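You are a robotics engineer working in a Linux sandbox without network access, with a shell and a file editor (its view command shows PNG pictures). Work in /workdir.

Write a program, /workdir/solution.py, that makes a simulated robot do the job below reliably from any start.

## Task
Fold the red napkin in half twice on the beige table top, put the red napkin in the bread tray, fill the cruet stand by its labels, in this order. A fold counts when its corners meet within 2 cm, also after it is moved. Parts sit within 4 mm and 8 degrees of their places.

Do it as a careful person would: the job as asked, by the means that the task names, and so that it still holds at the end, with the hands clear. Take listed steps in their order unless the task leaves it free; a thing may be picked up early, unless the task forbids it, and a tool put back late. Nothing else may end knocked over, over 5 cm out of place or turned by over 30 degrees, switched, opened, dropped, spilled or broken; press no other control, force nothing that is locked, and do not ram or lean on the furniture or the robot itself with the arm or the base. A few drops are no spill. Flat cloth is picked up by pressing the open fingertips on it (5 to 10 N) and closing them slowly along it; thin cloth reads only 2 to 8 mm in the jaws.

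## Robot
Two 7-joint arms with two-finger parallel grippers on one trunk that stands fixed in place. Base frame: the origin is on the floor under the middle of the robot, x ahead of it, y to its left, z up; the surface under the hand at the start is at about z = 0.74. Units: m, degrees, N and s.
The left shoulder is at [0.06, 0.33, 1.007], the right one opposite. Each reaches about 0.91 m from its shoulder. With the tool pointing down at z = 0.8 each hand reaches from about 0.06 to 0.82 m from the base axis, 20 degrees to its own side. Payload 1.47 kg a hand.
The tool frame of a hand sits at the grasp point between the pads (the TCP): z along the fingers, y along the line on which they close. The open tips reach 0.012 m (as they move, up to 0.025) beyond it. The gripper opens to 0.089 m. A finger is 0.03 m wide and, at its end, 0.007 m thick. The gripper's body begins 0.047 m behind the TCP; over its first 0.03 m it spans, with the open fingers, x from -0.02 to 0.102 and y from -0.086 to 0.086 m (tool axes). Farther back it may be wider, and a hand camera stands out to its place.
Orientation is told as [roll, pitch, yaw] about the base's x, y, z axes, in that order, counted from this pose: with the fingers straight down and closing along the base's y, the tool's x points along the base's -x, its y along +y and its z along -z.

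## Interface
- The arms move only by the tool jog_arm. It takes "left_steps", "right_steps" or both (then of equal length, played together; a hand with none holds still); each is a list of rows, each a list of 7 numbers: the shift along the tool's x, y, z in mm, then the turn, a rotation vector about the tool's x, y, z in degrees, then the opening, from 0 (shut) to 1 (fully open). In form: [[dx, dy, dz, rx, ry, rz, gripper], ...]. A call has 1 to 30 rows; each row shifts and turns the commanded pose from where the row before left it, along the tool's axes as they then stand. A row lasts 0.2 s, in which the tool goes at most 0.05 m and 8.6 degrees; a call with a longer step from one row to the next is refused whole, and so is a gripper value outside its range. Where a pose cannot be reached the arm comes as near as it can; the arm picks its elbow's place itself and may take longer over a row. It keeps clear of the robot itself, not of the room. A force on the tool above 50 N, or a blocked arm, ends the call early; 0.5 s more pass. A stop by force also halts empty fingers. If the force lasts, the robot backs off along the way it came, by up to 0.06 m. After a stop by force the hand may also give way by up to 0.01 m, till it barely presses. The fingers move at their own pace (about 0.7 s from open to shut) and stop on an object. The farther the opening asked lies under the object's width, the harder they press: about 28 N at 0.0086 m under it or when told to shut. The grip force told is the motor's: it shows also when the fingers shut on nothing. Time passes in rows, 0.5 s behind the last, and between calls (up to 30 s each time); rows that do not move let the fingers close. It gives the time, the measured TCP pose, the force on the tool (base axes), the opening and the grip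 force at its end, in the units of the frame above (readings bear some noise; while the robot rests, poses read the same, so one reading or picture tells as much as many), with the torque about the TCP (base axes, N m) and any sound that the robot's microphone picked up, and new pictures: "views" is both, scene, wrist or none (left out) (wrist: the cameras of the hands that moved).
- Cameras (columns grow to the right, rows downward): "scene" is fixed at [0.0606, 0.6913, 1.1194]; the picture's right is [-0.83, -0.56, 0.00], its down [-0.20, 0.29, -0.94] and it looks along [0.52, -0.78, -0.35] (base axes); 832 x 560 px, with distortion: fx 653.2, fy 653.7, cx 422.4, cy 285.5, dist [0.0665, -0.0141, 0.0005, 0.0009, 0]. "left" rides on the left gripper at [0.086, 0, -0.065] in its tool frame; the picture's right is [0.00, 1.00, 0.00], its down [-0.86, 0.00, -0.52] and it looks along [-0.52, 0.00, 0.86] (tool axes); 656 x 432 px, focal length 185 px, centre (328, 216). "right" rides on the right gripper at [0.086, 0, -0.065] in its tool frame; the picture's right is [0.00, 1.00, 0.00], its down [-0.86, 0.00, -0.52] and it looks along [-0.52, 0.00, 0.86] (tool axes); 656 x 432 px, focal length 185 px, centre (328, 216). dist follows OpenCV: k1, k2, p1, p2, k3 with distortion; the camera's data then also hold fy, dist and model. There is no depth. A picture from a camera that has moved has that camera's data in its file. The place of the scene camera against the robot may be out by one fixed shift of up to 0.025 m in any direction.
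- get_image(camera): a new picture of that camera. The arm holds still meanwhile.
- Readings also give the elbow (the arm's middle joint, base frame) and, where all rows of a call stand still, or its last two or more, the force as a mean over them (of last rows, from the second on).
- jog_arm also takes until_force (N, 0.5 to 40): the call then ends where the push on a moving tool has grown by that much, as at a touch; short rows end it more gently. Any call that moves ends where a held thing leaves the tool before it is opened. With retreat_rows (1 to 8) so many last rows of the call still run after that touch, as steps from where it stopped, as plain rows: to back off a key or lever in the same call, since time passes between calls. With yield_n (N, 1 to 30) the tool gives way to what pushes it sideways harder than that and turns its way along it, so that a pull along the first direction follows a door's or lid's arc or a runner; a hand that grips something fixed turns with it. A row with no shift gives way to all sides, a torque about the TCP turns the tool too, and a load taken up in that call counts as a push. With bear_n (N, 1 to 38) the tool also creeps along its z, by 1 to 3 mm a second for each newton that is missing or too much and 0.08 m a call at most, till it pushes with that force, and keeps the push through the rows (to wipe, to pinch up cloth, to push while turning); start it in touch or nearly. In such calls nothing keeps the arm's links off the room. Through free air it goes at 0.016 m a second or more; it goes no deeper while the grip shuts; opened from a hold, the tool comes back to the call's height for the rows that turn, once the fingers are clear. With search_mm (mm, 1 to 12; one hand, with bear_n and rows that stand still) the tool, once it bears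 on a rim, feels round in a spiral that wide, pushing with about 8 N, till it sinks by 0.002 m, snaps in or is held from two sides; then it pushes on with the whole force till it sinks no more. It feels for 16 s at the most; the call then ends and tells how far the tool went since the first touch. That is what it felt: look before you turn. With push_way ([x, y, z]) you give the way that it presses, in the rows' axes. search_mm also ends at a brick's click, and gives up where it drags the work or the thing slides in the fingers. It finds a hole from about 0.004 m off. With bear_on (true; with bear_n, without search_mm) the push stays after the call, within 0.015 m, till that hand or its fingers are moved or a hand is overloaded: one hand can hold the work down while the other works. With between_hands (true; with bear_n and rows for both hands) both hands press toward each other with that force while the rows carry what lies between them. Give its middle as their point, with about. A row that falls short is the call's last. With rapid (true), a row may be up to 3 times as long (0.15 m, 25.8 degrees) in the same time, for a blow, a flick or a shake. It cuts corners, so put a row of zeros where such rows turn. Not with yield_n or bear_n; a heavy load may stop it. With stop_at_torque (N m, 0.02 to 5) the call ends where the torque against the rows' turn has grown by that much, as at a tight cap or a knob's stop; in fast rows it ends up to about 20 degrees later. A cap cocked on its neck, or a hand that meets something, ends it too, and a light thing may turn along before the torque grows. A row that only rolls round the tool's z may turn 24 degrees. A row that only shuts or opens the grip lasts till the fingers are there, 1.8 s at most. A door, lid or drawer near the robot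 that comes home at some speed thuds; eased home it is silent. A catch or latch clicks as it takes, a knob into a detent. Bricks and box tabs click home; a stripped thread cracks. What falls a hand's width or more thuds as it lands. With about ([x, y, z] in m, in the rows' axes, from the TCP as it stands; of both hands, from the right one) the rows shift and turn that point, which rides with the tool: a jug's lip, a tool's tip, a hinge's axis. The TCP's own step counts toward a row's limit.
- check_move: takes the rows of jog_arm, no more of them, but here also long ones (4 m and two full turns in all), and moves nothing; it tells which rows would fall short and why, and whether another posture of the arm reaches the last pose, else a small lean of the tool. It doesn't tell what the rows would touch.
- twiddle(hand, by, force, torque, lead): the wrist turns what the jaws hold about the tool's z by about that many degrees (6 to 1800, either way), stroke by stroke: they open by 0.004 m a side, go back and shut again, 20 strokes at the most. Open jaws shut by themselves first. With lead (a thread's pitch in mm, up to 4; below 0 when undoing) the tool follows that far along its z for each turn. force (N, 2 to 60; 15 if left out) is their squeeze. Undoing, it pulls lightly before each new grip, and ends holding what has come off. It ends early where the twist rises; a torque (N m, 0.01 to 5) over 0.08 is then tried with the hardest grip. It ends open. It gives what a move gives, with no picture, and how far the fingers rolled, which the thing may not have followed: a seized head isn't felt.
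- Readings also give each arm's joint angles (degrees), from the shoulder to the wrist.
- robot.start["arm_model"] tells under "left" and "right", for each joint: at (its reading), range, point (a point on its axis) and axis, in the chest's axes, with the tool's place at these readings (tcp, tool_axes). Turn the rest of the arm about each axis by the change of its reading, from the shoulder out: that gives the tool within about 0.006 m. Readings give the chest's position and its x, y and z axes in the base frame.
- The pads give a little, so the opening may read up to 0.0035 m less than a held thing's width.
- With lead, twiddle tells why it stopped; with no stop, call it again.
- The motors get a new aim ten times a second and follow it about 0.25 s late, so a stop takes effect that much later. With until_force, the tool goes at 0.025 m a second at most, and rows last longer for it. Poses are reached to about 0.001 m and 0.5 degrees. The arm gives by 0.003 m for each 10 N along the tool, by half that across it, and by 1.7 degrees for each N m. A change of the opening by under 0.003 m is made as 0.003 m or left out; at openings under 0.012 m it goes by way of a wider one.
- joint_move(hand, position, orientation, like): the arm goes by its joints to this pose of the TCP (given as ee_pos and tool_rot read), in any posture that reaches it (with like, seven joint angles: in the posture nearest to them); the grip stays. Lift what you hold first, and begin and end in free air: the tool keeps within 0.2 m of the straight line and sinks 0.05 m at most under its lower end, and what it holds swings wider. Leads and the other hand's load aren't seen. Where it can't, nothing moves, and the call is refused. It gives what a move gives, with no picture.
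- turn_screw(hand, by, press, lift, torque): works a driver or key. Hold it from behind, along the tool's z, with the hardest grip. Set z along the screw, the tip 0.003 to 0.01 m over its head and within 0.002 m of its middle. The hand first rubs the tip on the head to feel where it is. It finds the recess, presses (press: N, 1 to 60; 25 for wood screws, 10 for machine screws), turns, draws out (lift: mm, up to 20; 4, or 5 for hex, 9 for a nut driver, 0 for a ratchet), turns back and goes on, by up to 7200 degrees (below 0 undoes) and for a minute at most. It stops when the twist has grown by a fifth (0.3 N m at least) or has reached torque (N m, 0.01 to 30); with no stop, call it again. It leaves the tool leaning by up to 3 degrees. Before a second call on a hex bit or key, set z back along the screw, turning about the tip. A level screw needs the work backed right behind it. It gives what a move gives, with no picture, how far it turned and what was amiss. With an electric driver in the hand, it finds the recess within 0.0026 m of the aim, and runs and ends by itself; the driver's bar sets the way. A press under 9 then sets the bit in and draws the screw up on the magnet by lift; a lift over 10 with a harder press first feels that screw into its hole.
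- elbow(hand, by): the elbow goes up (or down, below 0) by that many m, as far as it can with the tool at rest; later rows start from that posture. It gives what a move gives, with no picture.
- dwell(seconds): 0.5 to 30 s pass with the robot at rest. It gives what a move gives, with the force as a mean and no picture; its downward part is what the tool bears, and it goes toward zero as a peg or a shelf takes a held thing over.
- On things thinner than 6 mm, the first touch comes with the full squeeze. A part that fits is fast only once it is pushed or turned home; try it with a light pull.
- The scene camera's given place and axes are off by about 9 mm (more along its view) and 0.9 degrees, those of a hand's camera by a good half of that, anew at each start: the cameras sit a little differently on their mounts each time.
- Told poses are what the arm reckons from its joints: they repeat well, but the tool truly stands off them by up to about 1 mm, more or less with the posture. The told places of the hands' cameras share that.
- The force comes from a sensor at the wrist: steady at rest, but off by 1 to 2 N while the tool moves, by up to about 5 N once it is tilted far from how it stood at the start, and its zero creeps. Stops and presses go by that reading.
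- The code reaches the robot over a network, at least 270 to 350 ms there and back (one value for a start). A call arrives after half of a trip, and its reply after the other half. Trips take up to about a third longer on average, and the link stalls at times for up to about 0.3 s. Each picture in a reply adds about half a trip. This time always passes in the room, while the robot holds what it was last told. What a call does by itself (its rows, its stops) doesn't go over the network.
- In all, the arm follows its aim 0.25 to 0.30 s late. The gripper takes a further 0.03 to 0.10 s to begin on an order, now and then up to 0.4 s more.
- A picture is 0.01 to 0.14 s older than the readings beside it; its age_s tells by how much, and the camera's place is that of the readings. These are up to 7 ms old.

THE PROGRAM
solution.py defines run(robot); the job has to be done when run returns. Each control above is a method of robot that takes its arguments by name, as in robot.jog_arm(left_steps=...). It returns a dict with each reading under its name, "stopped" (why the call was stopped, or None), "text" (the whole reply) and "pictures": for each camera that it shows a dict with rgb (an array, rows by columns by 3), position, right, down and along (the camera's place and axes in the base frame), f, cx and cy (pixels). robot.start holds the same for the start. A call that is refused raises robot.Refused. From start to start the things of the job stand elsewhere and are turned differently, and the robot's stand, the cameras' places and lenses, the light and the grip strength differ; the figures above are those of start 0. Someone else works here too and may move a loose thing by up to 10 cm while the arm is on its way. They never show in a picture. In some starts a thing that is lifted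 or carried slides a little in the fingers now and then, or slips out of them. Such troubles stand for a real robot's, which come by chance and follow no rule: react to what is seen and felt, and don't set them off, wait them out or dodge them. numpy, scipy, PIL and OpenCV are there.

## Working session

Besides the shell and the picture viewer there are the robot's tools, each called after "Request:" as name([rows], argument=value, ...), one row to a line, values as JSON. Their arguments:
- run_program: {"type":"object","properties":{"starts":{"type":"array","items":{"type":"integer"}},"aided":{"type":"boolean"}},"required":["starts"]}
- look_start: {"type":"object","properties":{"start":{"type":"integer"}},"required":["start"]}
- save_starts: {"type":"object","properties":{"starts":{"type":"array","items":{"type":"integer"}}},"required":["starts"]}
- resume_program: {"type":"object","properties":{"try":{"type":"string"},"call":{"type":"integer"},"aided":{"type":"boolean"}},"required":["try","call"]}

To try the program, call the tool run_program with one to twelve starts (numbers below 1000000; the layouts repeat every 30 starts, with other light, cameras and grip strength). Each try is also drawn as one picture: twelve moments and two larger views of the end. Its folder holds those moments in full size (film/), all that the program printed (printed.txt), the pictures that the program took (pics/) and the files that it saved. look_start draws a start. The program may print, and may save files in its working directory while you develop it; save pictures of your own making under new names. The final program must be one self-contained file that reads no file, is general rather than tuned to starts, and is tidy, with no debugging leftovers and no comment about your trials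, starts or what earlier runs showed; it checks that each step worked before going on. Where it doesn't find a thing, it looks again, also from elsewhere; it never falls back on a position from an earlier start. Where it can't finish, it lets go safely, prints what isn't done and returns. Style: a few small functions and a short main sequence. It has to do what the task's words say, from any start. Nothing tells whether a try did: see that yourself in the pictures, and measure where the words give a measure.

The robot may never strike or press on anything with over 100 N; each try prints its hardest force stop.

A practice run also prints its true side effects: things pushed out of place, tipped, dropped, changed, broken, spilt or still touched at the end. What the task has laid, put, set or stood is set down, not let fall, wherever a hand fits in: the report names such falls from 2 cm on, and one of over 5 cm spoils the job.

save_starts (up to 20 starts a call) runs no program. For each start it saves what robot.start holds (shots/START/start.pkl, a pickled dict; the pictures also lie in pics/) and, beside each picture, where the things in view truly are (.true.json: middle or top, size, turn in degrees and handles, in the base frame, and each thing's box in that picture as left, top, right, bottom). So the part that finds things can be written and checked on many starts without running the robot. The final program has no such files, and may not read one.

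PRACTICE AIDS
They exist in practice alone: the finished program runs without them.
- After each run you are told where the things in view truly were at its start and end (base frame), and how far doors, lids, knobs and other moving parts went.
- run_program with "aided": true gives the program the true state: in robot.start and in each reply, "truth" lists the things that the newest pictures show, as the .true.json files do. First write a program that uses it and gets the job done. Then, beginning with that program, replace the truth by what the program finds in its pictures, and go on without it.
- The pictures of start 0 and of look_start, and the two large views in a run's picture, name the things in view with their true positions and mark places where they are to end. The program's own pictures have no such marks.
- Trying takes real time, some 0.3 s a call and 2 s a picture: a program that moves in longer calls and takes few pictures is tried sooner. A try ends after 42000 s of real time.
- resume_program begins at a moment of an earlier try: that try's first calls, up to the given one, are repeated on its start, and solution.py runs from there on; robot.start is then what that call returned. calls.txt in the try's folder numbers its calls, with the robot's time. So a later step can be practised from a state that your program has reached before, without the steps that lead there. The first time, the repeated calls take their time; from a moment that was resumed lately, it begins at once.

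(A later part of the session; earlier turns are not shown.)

Request:
run_program(starts=[960,961,962,964,965,967,971,973,975,977,978,984], aided=true)

```text
start 960: the program ran to its end; ended at 285 s after 124 calls; force stops 0; side effects: none; picture: runs/042_start960/film.png
truly, at the start (base frame, m): red napkin middle [0.484, 0.128, 0.76], its own corners [[0.366, 0.164, 0.757], [0.454, 0.118, 0.741], [0.6, 0.097, 0.741], [0.422, 0.185, 0.765]], 20% lying open; beige table top top [0.66, -0.05, 0.74], turned -90.0 degrees; set basket top [0.433, -0.25, 0.744], turned -89.0 degrees; salt cellar middle [0.845, -0.327, 0.771], turned -75.0 degrees; pepper pot middle [0.484, -0.07, 0.771], turned -162.0 degrees; oil cruet middle [0.678, -0.252, 0.787], turned 99.0 degrees; vinegar cruet middle [0.734, -0.206, 0.787], turned 173.0 degrees; herb shaker middle [0.726, 0.165, 0.771], turned -127.0 degrees; bread tray middle [0.433, -0.25, 0.757], turned -89.0 degrees; cruet stand middle [0.712, -0.02, 0.752], turned -90.0 degrees
truly, at the end (base frame, m): red napkin middle [0.453, 0.051, 0.751], its own corners [[0.494, 0.188, 0.742], [0.491, 0.166, 0.752], [0.556, 0.057, 0.741], [0.467, 0.057, 0.74]], 31% lying open; beige table top top [0.66, -0.05, 0.74], turned -90.0 degrees; set basket top [0.433, -0.25, 0.744], turned -89.0 degrees; salt cellar middle [0.845, -0.327, 0.771], turned -75.0 degrees; pepper pot middle [0.625, -0.149, 0.771], turned -171.0 degrees; oil cruet middle [0.678, -0.252, 0.787], turned 99.0 degrees; vinegar cruet middle [0.734, -0.206, 0.787], turned 173.0 degrees; herb shaker middle [0.726, 0.165, 0.771], turned -127.0 degrees; cruet stand middle [0.712, -0.02, 0.752], turned -90.0 degrees; dough mixer guard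 middle [0.55, 0.453, 0.583], turned to 0.0 degrees (shut 0.0, open 80.0)
truly, parts that move: dough mixer speed dial turns from 0 (shut) to 120 (open) degrees: 0 at the start, 0 to 0 on the way, 0 at the end; dough mixer guard turns from 0 (shut) to 80 (open) degrees: 0 at the start, 0 to 0 on the way, 0 at the end

start 961: the program ran to its end; ended at 481 s after 216 calls; force stops 0; side effects: none; picture: runs/042_start961/film.png
truly, at the start (base frame, m): red napkin middle [0.507, 0.167, 0.759], its own corners [[0.457, 0.264, 0.741], [0.476, 0.171, 0.741], [0.603, 0.084, 0.741], [0.451, 0.238, 0.762]], 22% lying open; beige table top top [0.66, 0.0, 0.74], turned -90.0 degrees; set basket top [0.439, -0.19, 0.744], turned -84.0 degrees; salt cellar middle [0.614, 0.001, 0.771], turned -131.0 degrees; pepper pot middle [0.605, -0.167, 0.771], turned 161.0 degrees; oil cruet middle [0.733, -0.163, 0.787], turned 67.0 degrees; vinegar cruet middle [0.625, -0.089, 0.787], turned 116.0 degrees; herb shaker middle [0.751, 0.2, 0.771], turned -86.0 degrees; bread tray middle [0.439, -0.19, 0.757], turned -84.0 degrees; cruet stand middle [0.712, 0.03, 0.752], turned -90.0 degrees
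truly, at the end (base frame, m): red napkin middle [0.444, -0.179, 0.748], its own corners [[0.361, -0.1, 0.745], [0.372, -0.106, 0.75], [0.355, -0.104, 0.749], [0.364, -0.104, 0.747]], 24% lying open; beige table top top [0.66, 0.0, 0.74], turned -90.0 degrees; set basket top [0.439, -0.19, 0.744], turned -84.0 degrees; salt cellar middle [0.702, -0.241, 0.771], turned -138.0 degrees; pepper pot middle [0.623, -0.24, 0.771], turned -122.0 degrees; oil cruet middle [0.733, -0.163, 0.787], turned 67.0 degrees; vinegar cruet middle [0.622, -0.16, 0.787], turned 110.0 degrees; herb shaker middle [0.751, 0.2, 0.771], turned -86.0 degrees; bread tray middle [0.439, -0.19, 0.757], turned -84.0 degrees
truly, parts that move: dough mixer speed dial turns from 0 (shut) to 120 (open) degrees: 0 at the start, 0 to 0 on the way, 0 at the end; dough mixer guard turns from 0 (shut) to 80 (open) degrees: 0 at the start, 0 to 0 on the way, 0 at the end

start 962: the program ran to its end; ended at 646 s after 266 calls; force stops 0; side effects: none; picture: runs/042_start962/film.png
truly, at the start (base frame, m): red napkin middle [0.492, 0.121, 0.761], its own corners [[0.439, 0.245, 0.741], [0.483, 0.132, 0.742], [0.54, 0.003, 0.741], [0.455, 0.18, 0.783]], 23% lying open; beige table top top [0.61, 0.05, 0.74], turned -90.0 degrees; set basket top [0.396, -0.092, 0.744], turned -92.0 degrees; salt cellar middle [0.608, -0.255, 0.771], turned -102.0 degrees; pepper pot middle [0.609, -0.092, 0.771], turned -144.0 degrees; oil cruet middle [0.678, -0.17, 0.787], turned 132.0 degrees; vinegar cruet middle [0.733, -0.106, 0.787], turned -111.0 degrees; herb shaker middle [0.697, 0.284, 0.771], turned 16.0 degrees; bread tray middle [0.396, -0.092, 0.757], turned -92.0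 degrees; cruet stand middle [0.662, 0.08, 0.752], turned -90.0 degrees; cruet set leaflet middle [0.869, 0.05, 0.873], turned -90.0 degrees
truly, at the end (base frame, m): red napkin middle [0.408, 0.233, 0.748], its own corners [[0.533, 0.218, 0.757], [0.372, 0.379, 0.744], [0.533, 0.258, 0.741], [0.319, 0.059, 0.755]], 39% lying open; beige table top top [0.61, 0.05, 0.74], turned -90.0 degrees; set basket top [0.396, -0.092, 0.744], turned -92.0 degrees; salt cellar middle [0.608, -0.255, 0.771], turned -102.0 degrees; pepper pot middle [0.609, -0.092, 0.771], turned -144.0 degrees; oil cruet middle [0.577, -0.169, 0.787], turned 127.0 degrees; vinegar cruet middle [0.733, -0.106, 0.787], turned -111.0 degrees; herb shaker middle [0.697, 0.284, 0.771], turned 16.0 degrees; bread tray middle [0.396, -0.092, 0.757], turned -92.0 degrees; cruet stand middle [0.662, 0.08, 0.752], turned -90.0 degrees
truly, parts that move: dough mixer speed dial turns from 0 (shut) to 120 (open) degrees: 0 at the start, 0 to 0 on the way, 0 at the end; dough mixer guard turns from 0 (shut) to 80 (open) degrees: 0 at the start, 0 to 0 on the way, 0 at the end

start 964: the program ran to its end; ended at 648 s after 268 calls; force stops 0; side effects: none; picture: runs/042_start964/film.png
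truly, at the start (base frame, m): red napkin middle [0.54, 0.117, 0.76], its own corners [[0.482, 0.213, 0.741], [0.521, 0.121, 0.742], [0.597, 0.065, 0.741], [0.531, 0.183, 0.772]], 20% lying open; beige table top top [0.66, 0.0, 0.74], turned -90.0 degrees; set basket top [0.418, -0.205, 0.744], turned -88.0 degrees; salt cellar middle [0.676, -0.221, 0.771], turned 168.0 degrees; pepper pot middle [0.788, -0.119, 0.771], turned 105.0 degrees; oil cruet middle [0.673, -0.284, 0.787], turned -171.0 degrees; vinegar cruet middle [0.64, -0.142, 0.787], turned 119.0 degrees; herb shaker middle [0.62, 0.285, 0.771], turned -38.0 degrees; bread tray middle [0.418, -0.205, 0.757], turned -88.0 degrees; cruet stand middle [0.712, 0.03, 0.752], turned -90.0 degrees
truly, at the end (base frame, m): red napkin middle [0.485, 0.171, 0.742], its own corners [[0.332, 0.002, 0.744], [0.607, 0.047, 0.741], [0.646, 0.34, 0.741], [0.324, 0.327, 0.741]], 95% lying open; beige table top top [0.66, 0.0, 0.74], turned -90.0 degrees; set basket top [0.418, -0.205, 0.744], turned -88.0 degrees; salt cellar middle [0.676, -0.221, 0.771], turned 168.0 degrees; pepper pot middle [0.788, -0.119, 0.771], turned 105.0 degrees; oil cruet middle [0.673, -0.284, 0.787], turned -171.0 degrees; vinegar cruet middle [0.64, -0.142, 0.787], turned 119.0 degrees; herb shaker middle [0.724, 0.262, 0.771], turned -39.0 degrees; cruet stand middle [0.712, 0.03, 0.752], turned -90.0 degrees; bread tray middle [0.418, -0.205, 0.757], turned -88.0 degrees
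truly, parts that move: dough mixer speed dial turns from 0 (shut) to 120 (open) degrees: 0 at the start, 0 to 0 on the way, 0 at the end; dough mixer guard turns from 0 (shut) to 80 (open) degrees: 0 at the start, 0 to 0 on the way, 0 at the end

start 965: the program ran to its end; ended at 438 s after 190 calls; force stops 0; side effects: none; picture: runs/042_start965/film.png
truly, at the start (base frame, m): red napkin middle [0.54, 0.045, 0.756], its own corners [[0.464, 0.149, 0.741], [0.516, 0.055, 0.741], [0.602, -0.012, 0.741], [0.682, 0.09, 0.741]], 29% lying open; beige table top top [0.71, -0.05, 0.74], turned -90.0 degrees; set basket top [0.521, -0.199, 0.744], turned -87.0 degrees; salt cellar middle [0.645, -0.359, 0.771], turned 109.0 degrees; pepper pot middle [0.685, -0.263, 0.771], turned 114.0 degrees; oil cruet middle [0.757, -0.271, 0.787], turned 80.0 degrees; vinegar cruet middle [0.722, -0.188, 0.787], turned 12.0 degrees; herb shaker middle [0.666, -0.044, 0.771], turned 174.0 degrees; bread tray middle [0.521, -0.199, 0.757], turned -87.0 degrees; drinks fridge door middle [0.48, -0.737, 0.956], turned to 0.0 degrees (shut 0.0, open 112.0); cruet stand middle [0.762, -0.02, 0.752], turned -90.0 degrees
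truly, at the end (base frame, m): red napkin middle [0.529, -0.183, 0.749], its own corners [[0.456, -0.108, 0.753], [0.459, -0.091, 0.749], [0.462, -0.092, 0.746], [0.473, -0.106, 0.752]], 24% lying open; beige table top top [0.71, -0.05, 0.74], turned -90.0 degrees; set basket top [0.521, -0.199, 0.744], turned -87.0 degrees; salt cellar middle [0.778, 0.253, 0.771], turned 167.0 degrees; pepper pot middle [0.685, -0.263, 0.771], turned 114.0 degrees; oil cruet middle [0.757, -0.271, 0.787], turned 80.0 degrees; vinegar cruet middle [0.722, -0.188, 0.787], turned 12.0 degrees; herb shaker middle [0.777, 0.173, 0.771], turned 179.0 degrees; bread tray middle [0.521, -0.199, 0.757], turned -87.0 degrees
truly, parts that move: drinks fridge door turns from 0 (shut) to 112 (open) degrees: 0 at the start, 0 to 0 on the way, 0 at the end; dough mixer speed dial turns from 0 (shut) to 120 (open) degrees: 0 at the start, 0 to 0 on the way, 0 at the end; dough mixer guard turns from 0 (shut) to 80 (open) degrees: 0 at the start, 0 to 0 on the way, 0 at the end

start 967: the program ran to its end; ended at 625 s after 263 calls; force stops 0; side effects: none; picture: runs/042_start967/film.png
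truly, at the start (base frame, m): red napkin middle [0.516, 0.099, 0.758], its own corners [[0.394, 0.142, 0.741], [0.496, 0.097, 0.741], [0.602, 0.099, 0.741], [0.483, 0.119, 0.775]], 21% lying open; beige table top top [0.66, -0.05, 0.74], turned -90.0 degrees; set basket top [0.447, -0.251, 0.744], turned -85.0 degrees; salt cellar middle [0.617, -0.016, 0.771], turned -145.0 degrees; pepper pot middle [0.623, -0.129, 0.771], turned 109.0 degrees; oil cruet middle [0.714, -0.266, 0.787], turned 123.0 degrees; vinegar cruet middle [0.775, -0.223, 0.787], turned 149.0 degrees; herb shaker middle [0.746, 0.196, 0.771], turned -106.0 degrees; bread tray middle [0.447, -0.251, 0.757], turned -85.0 degrees; cruet stand middle [0.712, -0.02, 0.752], turned -90.0 degrees
truly, at the end (base frame, m): red napkin middle [0.476, 0.111, 0.743], its own corners [[0.642, 0.271, 0.75], [0.593, -0.024, 0.753], [0.381, -0.045, 0.753], [0.368, 0.276, 0.754]], 84% lying open; beige table top top [0.66, -0.05, 0.74], turned -90.0 degrees; set basket top [0.447, -0.252, 0.744], turned -86.0 degrees; salt cellar middle [0.619, -0.212, 0.771], turned -147.0 degrees; pepper pot middle [0.623, -0.129, 0.771], turned 109.0 degrees; oil cruet middle [0.801, -0.313, 0.756], turned 160.0 degrees; vinegar cruet middle [0.775, -0.223, 0.787], turned 149.0 degrees; herb shaker middle [0.746, 0.196, 0.771], turned -106.0 degrees; cruet stand middle [0.712, -0.02, 0.752], turned -90.0 degrees; bread tray middle [0.447, -0.252, 0.757], turned -86.0 degrees
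truly, parts that move: dough mixer speed dial turns from 0 (shut) to 120 (open) degrees: 0 at the start, 0 to 0 on the way, 0 at the end; dough mixer guard turns from 0 (shut) to 80 (open) degrees: 0 at the start, 0 to 0 on the way, 0 at the end

start 971: the program ran to its end; ended at 853 s after 357 calls; force stops 0; side effects: none; picture: runs/042_start971/film.png
truly, at the start (base frame, m): red napkin middle [0.425, 0.067, 0.757], its own corners [[0.343, 0.159, 0.741], [0.401, 0.073, 0.74], [0.515, 0.021, 0.741], [0.408, 0.085, 0.783]], 22% lying open; beige table top top [0.61, -0.05, 0.74], turned -90.0 degrees; set basket top [0.442, -0.247, 0.744], turned -100.0 degrees; salt cellar middle [0.667, -0.357, 0.771], turned 146.0 degrees; pepper pot middle [0.711, -0.293, 0.771], turned -166.0 degrees; oil cruet middle [0.63, -0.258, 0.787], turned 99.0 degrees; vinegar cruet middle [0.645, -0.204, 0.787], turned 86.0 degrees; herb shaker middle [0.567, 0.05, 0.771], turned 76.0 degrees; bread tray middle [0.442, -0.247, 0.757], turned -100.0 degrees; cruet stand middle [0.662, -0.02, 0.752], turned -90.0 degrees; drinks fridge door middle [0.38, -0.737, 0.956], turned to 0.0 degrees (shut 0.0, open 112.0)
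truly, at the end (base frame, m): red napkin middle [0.495, 0.113, 0.746], its own corners [[0.587, -0.004, 0.741], [0.378, 0.166, 0.756], [0.595, 0.294, 0.742], [0.586, -0.035, 0.741]], 52% lying open; beige table top top [0.61, -0.05, 0.74], turned -90.0 degrees; set basket top [0.442, -0.247, 0.744], turned -100.0 degrees; salt cellar middle [0.667, -0.357, 0.771], turned 146.0 degrees; pepper pot middle [0.273, -0.15, 0.771], turned -158.0 degrees; oil cruet middle [0.63, -0.258, 0.787], turned 99.0 degrees; vinegar cruet middle [0.645, -0.204, 0.787], turned 86.0 degrees; herb shaker middle [0.673, 0.17, 0.771], turned 75.0 degrees; cruet stand middle [0.662, -0.02, 0.752], turned -90.0 degrees; bread tray middle [0.442, -0.247, 0.757], turned -100.0 degrees
truly, parts that move: drinks fridge door turns from 0 (shut) to 112 (open) degrees: 0 at the start, 0 to 0 on the way, 0 at the end; dough mixer speed dial turns from 0 (shut) to 120 (open) degrees: 0 at the start, 0 to 0 on the way, 0 at the end; dough mixer guard turns from 0 (shut) to 80 (open) degrees: 0 at the start, 0 to 0 on the way, 0 at the end

start 973: the program ran to its end; ended at 791 s after 326 calls; force stops 0; side effects: none; picture: runs/042_start973/film.png
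truly, at the start (base frame, m): red napkin middle [0.446, 0.169, 0.759], its own corners [[0.352, 0.255, 0.749], [0.43, 0.173, 0.741], [0.53, 0.142, 0.741], [0.408, 0.207, 0.782]], 22% lying open; beige table top top [0.56, 0.0, 0.74], turned -90.0 degrees; set basket top [0.417, -0.212, 0.744], turned -89.0 degrees; salt cellar middle [0.507, -0.036, 0.771], turned 113.0 degrees; pepper pot middle [0.663, -0.13, 0.771], turned -96.0 degrees; oil cruet middle [0.604, -0.282, 0.787], turned -145.0 degrees; vinegar cruet middle [0.602, -0.163, 0.787], turned -114.0 degrees; herb shaker middle [0.531, 0.279, 0.771], turned 79.0 degrees; bread tray middle [0.417, -0.212, 0.757], turned -89.0 degrees; cruet stand middle [0.612, 0.03, 0.752], turned -90.0 degrees; cruet set leaflet middle [0.807, -0.042, 0.873], turned -90.0 degrees
truly, at the end (base frame, m): red napkin middle [0.42, -0.201, 0.748], its own corners [[0.501, -0.121, 0.754], [0.498, -0.115, 0.747], [0.503, -0.137, 0.752], [0.489, -0.122, 0.758]], 25% lying open; beige table top top [0.56, 0.0, 0.74], turned -90.0 degrees; set basket top [0.417, -0.212, 0.744], turned -89.0 degrees; salt cellar middle [0.599, -0.18, 0.771], turned 110.0 degrees; pepper pot middle [0.663, -0.13, 0.771], turned -96.0 degrees; oil cruet middle [0.604, -0.282, 0.787], turned -145.0 degrees; vinegar cruet middle [0.239, -0.158, 0.787], turned -141.0 degrees; herb shaker middle [0.618, 0.282, 0.771], turned 80.0 degrees; bread tray middle [0.417, -0.212, 0.757], turned -89.0 degrees; cruet stand middle [0.612, 0.03, 0.752], turned -90.0 degrees; cruet set leaflet middle [0.807, -0.042, 0.873], turned -90.0 degrees
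truly, parts that move: dough mixer speed dial turns from 0 (shut) to 120 (open) degrees: 0 at the start, 0 to 0 on the way, 0 at the end; dough mixer guard turns from 0 (shut) to 80 (open) degrees: 0 at the start, 0 to 0 on the way, 0 at the end; drinks fridge door turns from 0 (shut) to 112 (open) degrees: 0 at the start, 0 to 0 on the way, 0 at the end

start 975: the program ran to its end; ended at 705 s after 270 calls; force stops 0; side effects: none; picture: runs/042_start975/film.png
truly, at the start (base frame, m): red napkin middle [0.494, 0.176, 0.758], its own corners [[0.4, 0.266, 0.759], [0.472, 0.192, 0.741], [0.584, 0.123, 0.741], [0.462, 0.236, 0.772]], 22% lying open; beige table top top [0.66, 0.05, 0.74], turned -90.0 degrees; set basket top [0.427, -0.15, 0.744], turned -93.0 degrees; salt cellar middle [0.653, -0.237, 0.771], turned -123.0 degrees; pepper pot middle [0.619, -0.002, 0.771], turned 119.0 degrees; oil cruet middle [0.724, -0.211, 0.787], turned -72.0 degrees; vinegar cruet middle [0.668, -0.09, 0.787], turned 39.0 degrees; herb shaker middle [0.733, 0.26, 0.771], turned 95.0 degrees; bread tray middle [0.427, -0.15, 0.757], turned -93.0 degrees; cruet stand middle [0.712, 0.08, 0.752], turned -90.0 degrees
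truly, at the end (base frame, m): red napkin middle [0.451, 0.213, 0.746], its own corners [[0.402, 0.325, 0.758], [0.582, 0.278, 0.772], [0.542, 0.017, 0.746], [0.442, 0.169, 0.748]], 55% lying open; beige table top top [0.66, 0.05, 0.74], turned -90.0 degrees; set basket top [0.427, -0.15, 0.744], turned -93.0 degrees; salt cellar middle [0.653, -0.237, 0.771], turned -123.0 degrees; pepper pot middle [0.602, -0.151, 0.771], turned 107.0 degrees; oil cruet middle [0.724, -0.211, 0.787], turned -72.0 degrees; vinegar cruet middle [0.668, -0.09, 0.787], turned 39.0 degrees; herb shaker middle [0.733, 0.26, 0.771], turned 95.0 degrees; cruet stand middle [0.712, 0.08, 0.752], turned -90.0 degrees; bread tray middle [0.427, -0.15, 0.757], turned -93.0 degrees
truly, parts that move: dough mixer speed dial turns from 0 (shut) to 120 (open) degrees: 0 at the start, 0 to 0 on the way, 0 at the end; dough mixer guard turns from 0 (shut) to 80 (open) degrees: 0 at the start, 0 to 0 on the way, 0 at the end

start 977: the program ran to its end; ended at 363 s after 164 calls; force stops 0; side effects: none; picture: runs/042_start977/film.png
truly, at the start (base frame, m): red napkin middle [0.545, 0.187, 0.76], its own corners [[0.465, 0.278, 0.76], [0.532, 0.192, 0.741], [0.619, 0.13, 0.741], [0.526, 0.249, 0.773]], 19% lying open; beige table top top [0.71, 0.05, 0.74], turned -90.0 degrees; set basket top [0.486, -0.132, 0.744], turned -92.0 degrees; salt cellar middle [0.678, 0.048, 0.771], turned -162.0 degrees; pepper pot middle [0.684, -0.012, 0.771], turned 153.0 degrees; oil cruet middle [0.662, -0.261, 0.787], turned -123.0 degrees; vinegar cruet middle [0.712, -0.108, 0.787], turned 172.0 degrees; herb shaker middle [0.699, 0.256, 0.771], turned -66.0 degrees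; bread tray middle [0.486, -0.132, 0.757], turned -92.0 degrees; cruet stand middle [0.762, 0.08, 0.752], turned -90.0 degrees
truly, at the end (base frame, m): red napkin middle [0.495, -0.129, 0.75], its own corners [[0.385, -0.081, 0.745], [0.438, -0.033, 0.745], [0.485, -0.035, 0.745], [0.405, -0.077, 0.746]], 26% lying open; beige table top top [0.71, 0.05, 0.74], turned -90.0 degrees; set basket top [0.486, -0.132, 0.744], turned -92.0 degrees; salt cellar middle [0.742, -0.158, 0.771], turned 176.0 degrees; pepper pot middle [0.672, -0.054, 0.771], turned 150.0 degrees; oil cruet middle [0.672, -0.171, 0.787], turned -118.0 degrees; vinegar cruet middle [0.712, -0.108, 0.787], turned 172.0 degrees; herb shaker middle [0.77, 0.27, 0.771], turned -64.0 degrees; bread tray middle [0.486, -0.132, 0.757], turned -92.0 degrees
truly, parts that move: dough mixer speed dial turns from 0 (shut) to 120 (open) degrees: 0 at the start, 0 to 0 on the way, 0 at the end; drinks fridge door turns from 0 (shut) to 112 (open) degrees: 0 at the start, 0 to 0 on the way, 0 at the end; dough mixer guard turns from 0 (shut) to 80 (open) degrees: 0 at the start, 0 to 0 on the way, 0 at the end

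start 978: the program ran to its end; ended at 374 s after 174 calls; force stops 0; side effects: none; picture: runs/042_start978/film.png
truly, at the start (base frame, m): red napkin middle [0.413, 0.097, 0.76], its own corners [[0.339, 0.199, 0.748], [0.389, 0.103, 0.742], [0.506, 0.021, 0.741], [0.404, 0.146, 0.757]], 21% lying open; beige table top top [0.61, -0.05, 0.74], turned -90.0 degrees; set basket top [0.411, -0.236, 0.744], turned -71.0 degrees; salt cellar middle [0.662, -0.291, 0.771], turned 133.0 degrees; pepper pot middle [0.625, 0.159, 0.771], turned 139.0 degrees; oil cruet middle [0.63, -0.371, 0.787], turned -171.0 degrees; vinegar cruet middle [0.663, -0.197, 0.787], turned 26.0 degrees; herb shaker middle [0.514, 0.213, 0.771], turned 177.0 degrees; bread tray middle [0.411, -0.236, 0.757], turned -71.0 degrees; cruet stand middle [0.662, -0.02, 0.752], turned -90.0 degrees
truly, at the end (base frame, m): red napkin middle [0.413, -0.217, 0.748], its own corners [[0.465, -0.11, 0.749], [0.451, -0.108, 0.75], [0.473, -0.132, 0.749], [0.472, -0.122, 0.745]], 27% lying open; beige table top top [0.61, -0.05, 0.74], turned -90.0 degrees; set basket top [0.411, -0.236, 0.744], turned -71.0 degrees; salt cellar middle [0.662, -0.291, 0.771], turned 133.0 degrees; pepper pot middle [0.675, 0.251, 0.771], turned 135.0 degrees; oil cruet middle [0.63, -0.371, 0.787], turned -171.0 degrees; vinegar cruet middle [0.663, -0.197, 0.787], turned 26.0 degrees; herb shaker middle [0.662, 0.175, 0.771], turned 157.0 degrees; bread tray middle [0.411, -0.236, 0.757], turned -71.0 degrees; cruet stand middle [0.662, -0.02, 0.752], turned -90.0 degrees; cruet set leaflet middle [0.851, -0.107, 0.873], turned -88.0 degrees
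truly, parts that move: dough mixer speed dial turns from 0 (shut) to 120 (open) degrees: 0 at the start, 0 to 0 on the way, 0 at the end; dough mixer guard turns from 0 (shut) to 80 (open) degrees: 0 at the start, 0 to 0 on the way, 0 at the end

start 984: the program ran to its end; ended at 598 s after 248 calls; force stops 0; side effects: none; picture: runs/042_start984/film.png
truly, at the start (base frame, m): red napkin middle [0.553, 0.084, 0.76], its own corners [[0.467, 0.176, 0.746], [0.53, 0.098, 0.741], [0.651, 0.014, 0.741], [0.54, 0.163, 0.75]], 21% lying open; beige table top top [0.71, -0.05, 0.74], turned -90.0 degrees; set basket top [0.478, -0.256, 0.744], turned -92.0 degrees; salt cellar middle [0.672, -0.12, 0.771], turned -113.0 degrees; pepper pot middle [0.672, -0.031, 0.771], turned -156.0 degrees; oil cruet middle [0.684, -0.339, 0.787], turned -132.0 degrees; vinegar cruet middle [0.671, -0.246, 0.787], turned -100.0 degrees; herb shaker middle [0.732, 0.172, 0.771], turned 10.0 degrees; bread tray middle [0.478, -0.256, 0.757], turned -92.0 degrees
truly, at the end (base frame, m): red napkin middle [0.564, 0.176, 0.744], its own corners [[0.402, 0.183, 0.744], [0.647, 0.305, 0.751], [0.653, 0.319, 0.743], [0.402, 0.188, 0.746]], 45% lying open; beige table top top [0.71, -0.05, 0.74], turned -90.0 degrees; set basket top [0.478, -0.256, 0.744], turned -92.0 degrees; salt cellar middle [0.672, -0.12, 0.771], turned -113.0 degrees; pepper pot middle [0.737, -0.207, 0.771], turned -158.0 degrees; oil cruet middle [0.684, -0.339, 0.787], turned -132.0 degrees; vinegar cruet middle [0.671, -0.246, 0.787], turned -100.0 degrees; herb shaker middle [0.777, 0.175, 0.771], turned 12.0 degrees; cruet stand middle [0.762, -0.02, 0.752], turned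 -90.0 degrees; bread tray middle [0.478, -0.256, 0.757], turned -92.0 degrees
truly, parts that move: dough mixer speed dial turns from 0 (shut) to 120 (open) degrees: 0 at the start, 0 to 0 on the way, 0 at the end; dough mixer guard turns from 0 (shut) to 80 (open) degrees: 0 at the start, 0 to 0 on the way, 0 at the end
```

```bash
cd /workdir; python3 w/b7.py 042 | cut -c1-900; grep -l Traceback runs/042_*/log.txt; for d in runs/042_*; do grep -A12 Traceback $d/log.txt | tail -1 | cut -c1-150; done | sort | uniq -c
```

```text
960 0.18@96 t 0.41@136 h 0.71@161 h 1.00@192 h [D0 326 m4] L(-7,-5)R(-1,-4) hg2 hg6 0.52@244 lop1,4 {top -4,110 l2 44,-6 bot 2,132 true 145 seen 320} FINISH t 284.9 wall 764
961 0.23@218 t 0.48@252 t 0.51@279 h 0.74@309 h 1.02@339 h [D0 331 m4] L(-7,-2)R(-1,-1) hg9 hg4 0.52@395 lop-4,-5 {top -2,0 l2 1,6 bot -7,0 true 12 seen 6} {top -3,-12 l2 0,4 bot 4,-1 true 17 seen 16} FINISH t 480.5 wall 1086
962 0.23@78 f 0.36@114 t 0.40@151 t 0.64@181 t 0.68@213 h 0.68@226 t 0.53@260 h 0.70@284 h 0.85@308 h 0.89@333 h 0.90@357 h 0.96@381 sm 0.97@403 h 1.01@427 h [D0 311 m13] ABORT 0.92@471 sm 0.93@489 h 1.00@514 sm 1.03@533 h [D0 311 m14] L(-9,4)R(-22,-33) hg10 hg49 0.53@582 h 0.46@611 t 0.40@645 FINISH t 645.0 wall 1855
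964 0.18@104 t 0.62@140 h 0.98@172 h [D0 316 m10] L(-1,2)R(0,-10) hg4 hg9 0.51@225 lop-12,11 0.47@248 h 0.51@277 h 0.62@303 t 0.57@348 h 0.79@378 h 0.81@412 h 0.82@442 h 0.99@480 h [D0 316 m5] L(-5,-5)R(-10,-3) hg8 hg10 0.48@533 lop-13,0 0.46@560 h 0.56@590 t 0.63@622 h 1.00@647 FINISH t 647.0 wall 1832
965 0.29@207 t 0.51@240 h 0.87@266 h 1.00@293 h [D0 326 m7] L(3,-8)R(-1,-2) hg4 hg5 0.52@347 lop-5,0 {top -1,-13 l2 2,0 bot -9,-5 true 14 seen 12} {top -4,-16 l2 -8,1 bot 8,-4 true 21 seen 19} FINISH t 437.9 wall 996
967 0.19@138 t 0.55@178 h 0.93@202 h 0.94@226 sm 0.97@248 h 1.04@272 h [D0 331 m10] L(-1,5)R(9,-10) hg5 hg5 0.51@328 lop15,-10 0.46@352 h 0.45@383 h 0.46@407 h 0.52@430 t 0.62@462 t 0.61@490 h 0.70@514 h 0.70@530 h 0.95@556 h 0.99@580 h [D0 283 m26] ABORT 0.89@624 FINISH t 624.1 wall 1817
971 0.21@209 t 0.66@249 h 1.01@280 h [D0 325 m6] L(-11,15)R(3,-2) hg20 hg6 0.51@331 h 0.89@361 h 0.97@386 h 0.93@410 h 0.87@441 h 0.91@465 sm 0.92@489 h 0.92@513 h 0.94@548 h 0.88@572 sm 0.87@586 h 0.93@612 sm sm 0.94@647 h [D0 326 m6] L(-9,8)R(11,-17) hg13 hg2 0.53@698 lop27,-6 0.48@723 h 0.47@754 h 0.49@778 h 0.50@803 h 0.50@827 h 0.55@852 FINISH t 851.6 wall 2287
973 0.20@238 t 0.50@273 h 0.83@302 h 0.78@327 h 0.78@352 h 0.74@376 t 0.43@404 h 0.94@434 h 0.90@469 h 0.98@498 h 0.93@534 sm 0.93@552 h 1.01@577 sm sm 0.99@611 h 0.94@640 sm 0.93@658 h [D0 315 m11] L(-5,5)R(0,-6) hg7 hg5 0.50@706 lop-1,10 {top 2,-1 l2 3,-6 bot -19,3 true 24 seen 17} {top -15,8 l2 0,-6 bot 6,3 true 23 seen 21} FINISH t 790.8 wall 1923
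975 0.20@60 t 0.34@100 t 0.73@134 h 0.73@143 t 0.58@173 t 0.62@205 h 0.75@230 h 0.78@256 h 0.82@282 h 0.84@313 h 0.94@351 h 0.99@375 sm sm 1.00@414 h [D0 304 m19] ABORT 0.93@457 sm sm 0.93@486 h 0.93@510 h [D0 332 m7] L(-10,19)R(14,73) hg25 hg49 0.47@562 h 0.25@592 f 0.28@628 t 0.22@670 t 0.57@704 FINISH t 703.9 wall 2262
977 0.17@158 t 0.49@196 h 1.03@226 h [D0 326 m6] L(6,2)R(2,-7) hg2 hg7 0.51@279 lop5,-3 {top -13,66 l2 13,9 bot -31,63 true 76 seen 64} {top -30,84 l2 6,22 bot -30,64 true 110 seen 72} FINISH t 363.2 wall 836
978 0.20@110 t 0.41@147 t 0.80@181 h 0.93@211 h 0.99@241 h [D0 332 m3] L(-1,5)R(-1,-6) hg3 hg8 0.53@288 lop1,2 {top 4,-2 l2 5,-4 bot -16,6 true 25 seen 27} {top -27,5 l2 3,-6 bot -17,8 true 33 seen 26} FINISH t 374.0 wall 972
984 0.20@89 t 0.49@126 h 0.80@150 h 0.92@181 h 0.98@207 h [D0 326 m4] L(2,-3)R(5,15) hg3 hg7 0.50@260 lop31,42 0.47@286 h 0.39@317 h 0.48@342 h 0.46@368 t 0.48@400 h 0.51@425 t 0.48@464 h 0.98@496 h 0.97@520 h [D0 334 m3] L(-14,-9)R(3,-3) hg9 hg2 0.51@572 lop14,-21 0.45@597 FINISH t 597.2 wall 1881
runs/042_start962/log.txt
runs/042_start964/log.txt
runs/042_start967/log.txt
runs/042_start971/log.txt
runs/042_start975/log.txt
runs/042_start984/log.txt
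      6     if time.time() - _t0 > WALL and not .46 < n.area < .54 and not .21 < n.area < .3: raise Failed('wall cap')
```

```bash
cd /workdir; for d in runs/042_*; do grep -E "LAYDOWN|no topple|  fallen|RIGHTING|  close|  want|STOOD|  plans" $d/log.txt | cut -c1-230 | sed "s/^/${d: -3} /"; done
```

```text
961 LAYDOWN pepper 0.01786360955020489 50
961   fallen pepper [   0.605   -0.193 -135.   ] 1.31 err [0.7 0.8] tilt 90 z [0.734, 0.778]
961   plans [(('right', (76, 0)), 0.006), (('right', (90, 0)), 0.006), (('right', (-90, 0)), 0.005), (('right', (90, -14)), 0.003), (('right', (-90, 14)), -0.002)]
961 RIGHTING pepper right (76, 0) 0.006 [   0.605   -0.193 -135.   ] [  0.542   0.      0.773 -55.587  76.      0.   ] [ 40.  14. -30. 115.  22.  43. 131.] t 76.4
961   close [   0.608   -0.189 -137.   ] 1.25 err [4.3 5.3] tilt 90 z [0.734, 0.778]
961   want [   0.604   -0.193    0.773 -137.      10.239    9.548] 0.0319
961   STOOD err [ 0.3 -1.7] tilt 0 z [0.74, 0.802]
962 LAYDOWN oil -0.02815751041378904 78
964 LAYDOWN herbs -1 50
965 LAYDOWN salt 0.0228330233924436 78
965   fallen salt [  0.687   0.149 173.   ] 1.11 err [2.9 0.7] tilt 90 z [0.736, 0.776]
965   plans [(('left', (76, 0)), 0.013), (('left', (-90, 0)), 0.006), (('left', (90, -14)), 0.004), (('left', (-90, 14)), 0.004), (('left', (-90, -14)), 0.004)]
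965 RIGHTING salt left (76, 0) 0.013 [  0.687   0.149 173.   ] [   0.437    0.193    0.773 -169.956   76.       0.   ] [  17.   27.    0.   94.   -3.   45. -168.] t 81.0
965   close [  0.689   0.148 173.   ] 1.14 err [ 4.7 -0.2] tilt 90 z [0.736, 0.776]
965   want [   0.682    0.149    0.773 -187.      13.896   -1.706] 0.032
965   STOOD err [-0.5 -1.2] tilt 0 z [0.74, 0.802]
967 LAYDOWN oil 0.009442492046920839 50
967   fallen oil [ 0.622 -0.236 70.   ] 0.6 err [-0.8 -1.9] tilt 90 z [0.736, 0.776]
967   fallen oil [ 0.622 -0.236 68.   ] 0.58 err [-0.8 -1.9] tilt 90 z [0.736, 0.776]
971   fallen salt [  0.64    0.059 -92.   ] 0.67 err [-26.8 415.5] tilt 0 z [0.74, 0.802]
971 LAYDOWN pepper 0.03157738893056631 50
971   fallen pepper [  0.569  -0.085 145.   ] 1.26 err [ 2.1 -2.2] tilt 90 z [0.734, 0.778]
971   plans [(('right', (76, 0)), 0.013), (('right', (62, 0)), 0.013), (('right', (50, 0)), 0.012), (('right', (-42, 0)), 0.012), (('left', (-90, 0)), 0.006)]
971 RIGHTING pepper right (62, 0) 0.013 [  0.569  -0.085 145.   ] [  0.333  -0.01    0.773 139.499  62.      0.   ] [ 35.  15.   0. 113. -37.  48. -86.] t 87.2
971   close [  0.575  -0.088 145.   ] 1.55 err [ 7.5 -5.2] tilt 90 z [0.734, 0.778]
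971   want [  0.566  -0.082   0.772 145.     22.936 -16.06 ] 0.0317
971   STOOD err [ 1.2 -0.8] tilt 0 z [0.74, 0.802]
973   fallen herbs [  0.524   0.279 -97.   ] 0.19 err [-7.5  0.5] tilt 0 z [0.74, 0.802]
973 LAYDOWN vinegar -0.002735314624934133 -50
973   fallen herbs [  0.524   0.281 -97.   ] 0.19 err [-7.5  2. ] tilt 0 z [0.74, 0.802]
973   fallen vinegar [ 0.41  -0.017 27.   ] 1.0 err [-6.9 -1.9] tilt 90 z [0.736, 0.776]
973   plans [(('left', (62, 0)), 0.015), (('right', (62, 0)), 0.015), (('left', (76, 0)), 0.014), (('right', (76, 0)), 0.014), (('right', (50, 0)), 0.008)]
973 RIGHTING vinegar left (62, 0) 0.015 [ 0.41  -0.017 27.   ] [ 0.418 -0.017  0.773 15.832 62.     0.   ] [ 35.  17.   0. 106.  26.  72.  50.] t 85.5
973   close [ 0.416 -0.015 27.   ] 0.83 err [-0.9  0.5] tilt 90 z [0.736, 0.776]
973   want [  0.411  -0.017   0.772  27.    -24.948 -12.712] 0.0319
973   STOOD err [-0.3 -0.4] tilt 0 z [0.74, 0.835]
973   fallen herbs [  0.524   0.282 -95.   ] 0.19 err [-6.9  2.6] tilt 0 z [0.74, 0.802]
977 LAYDOWN oil -0.06098988449447731 90
```

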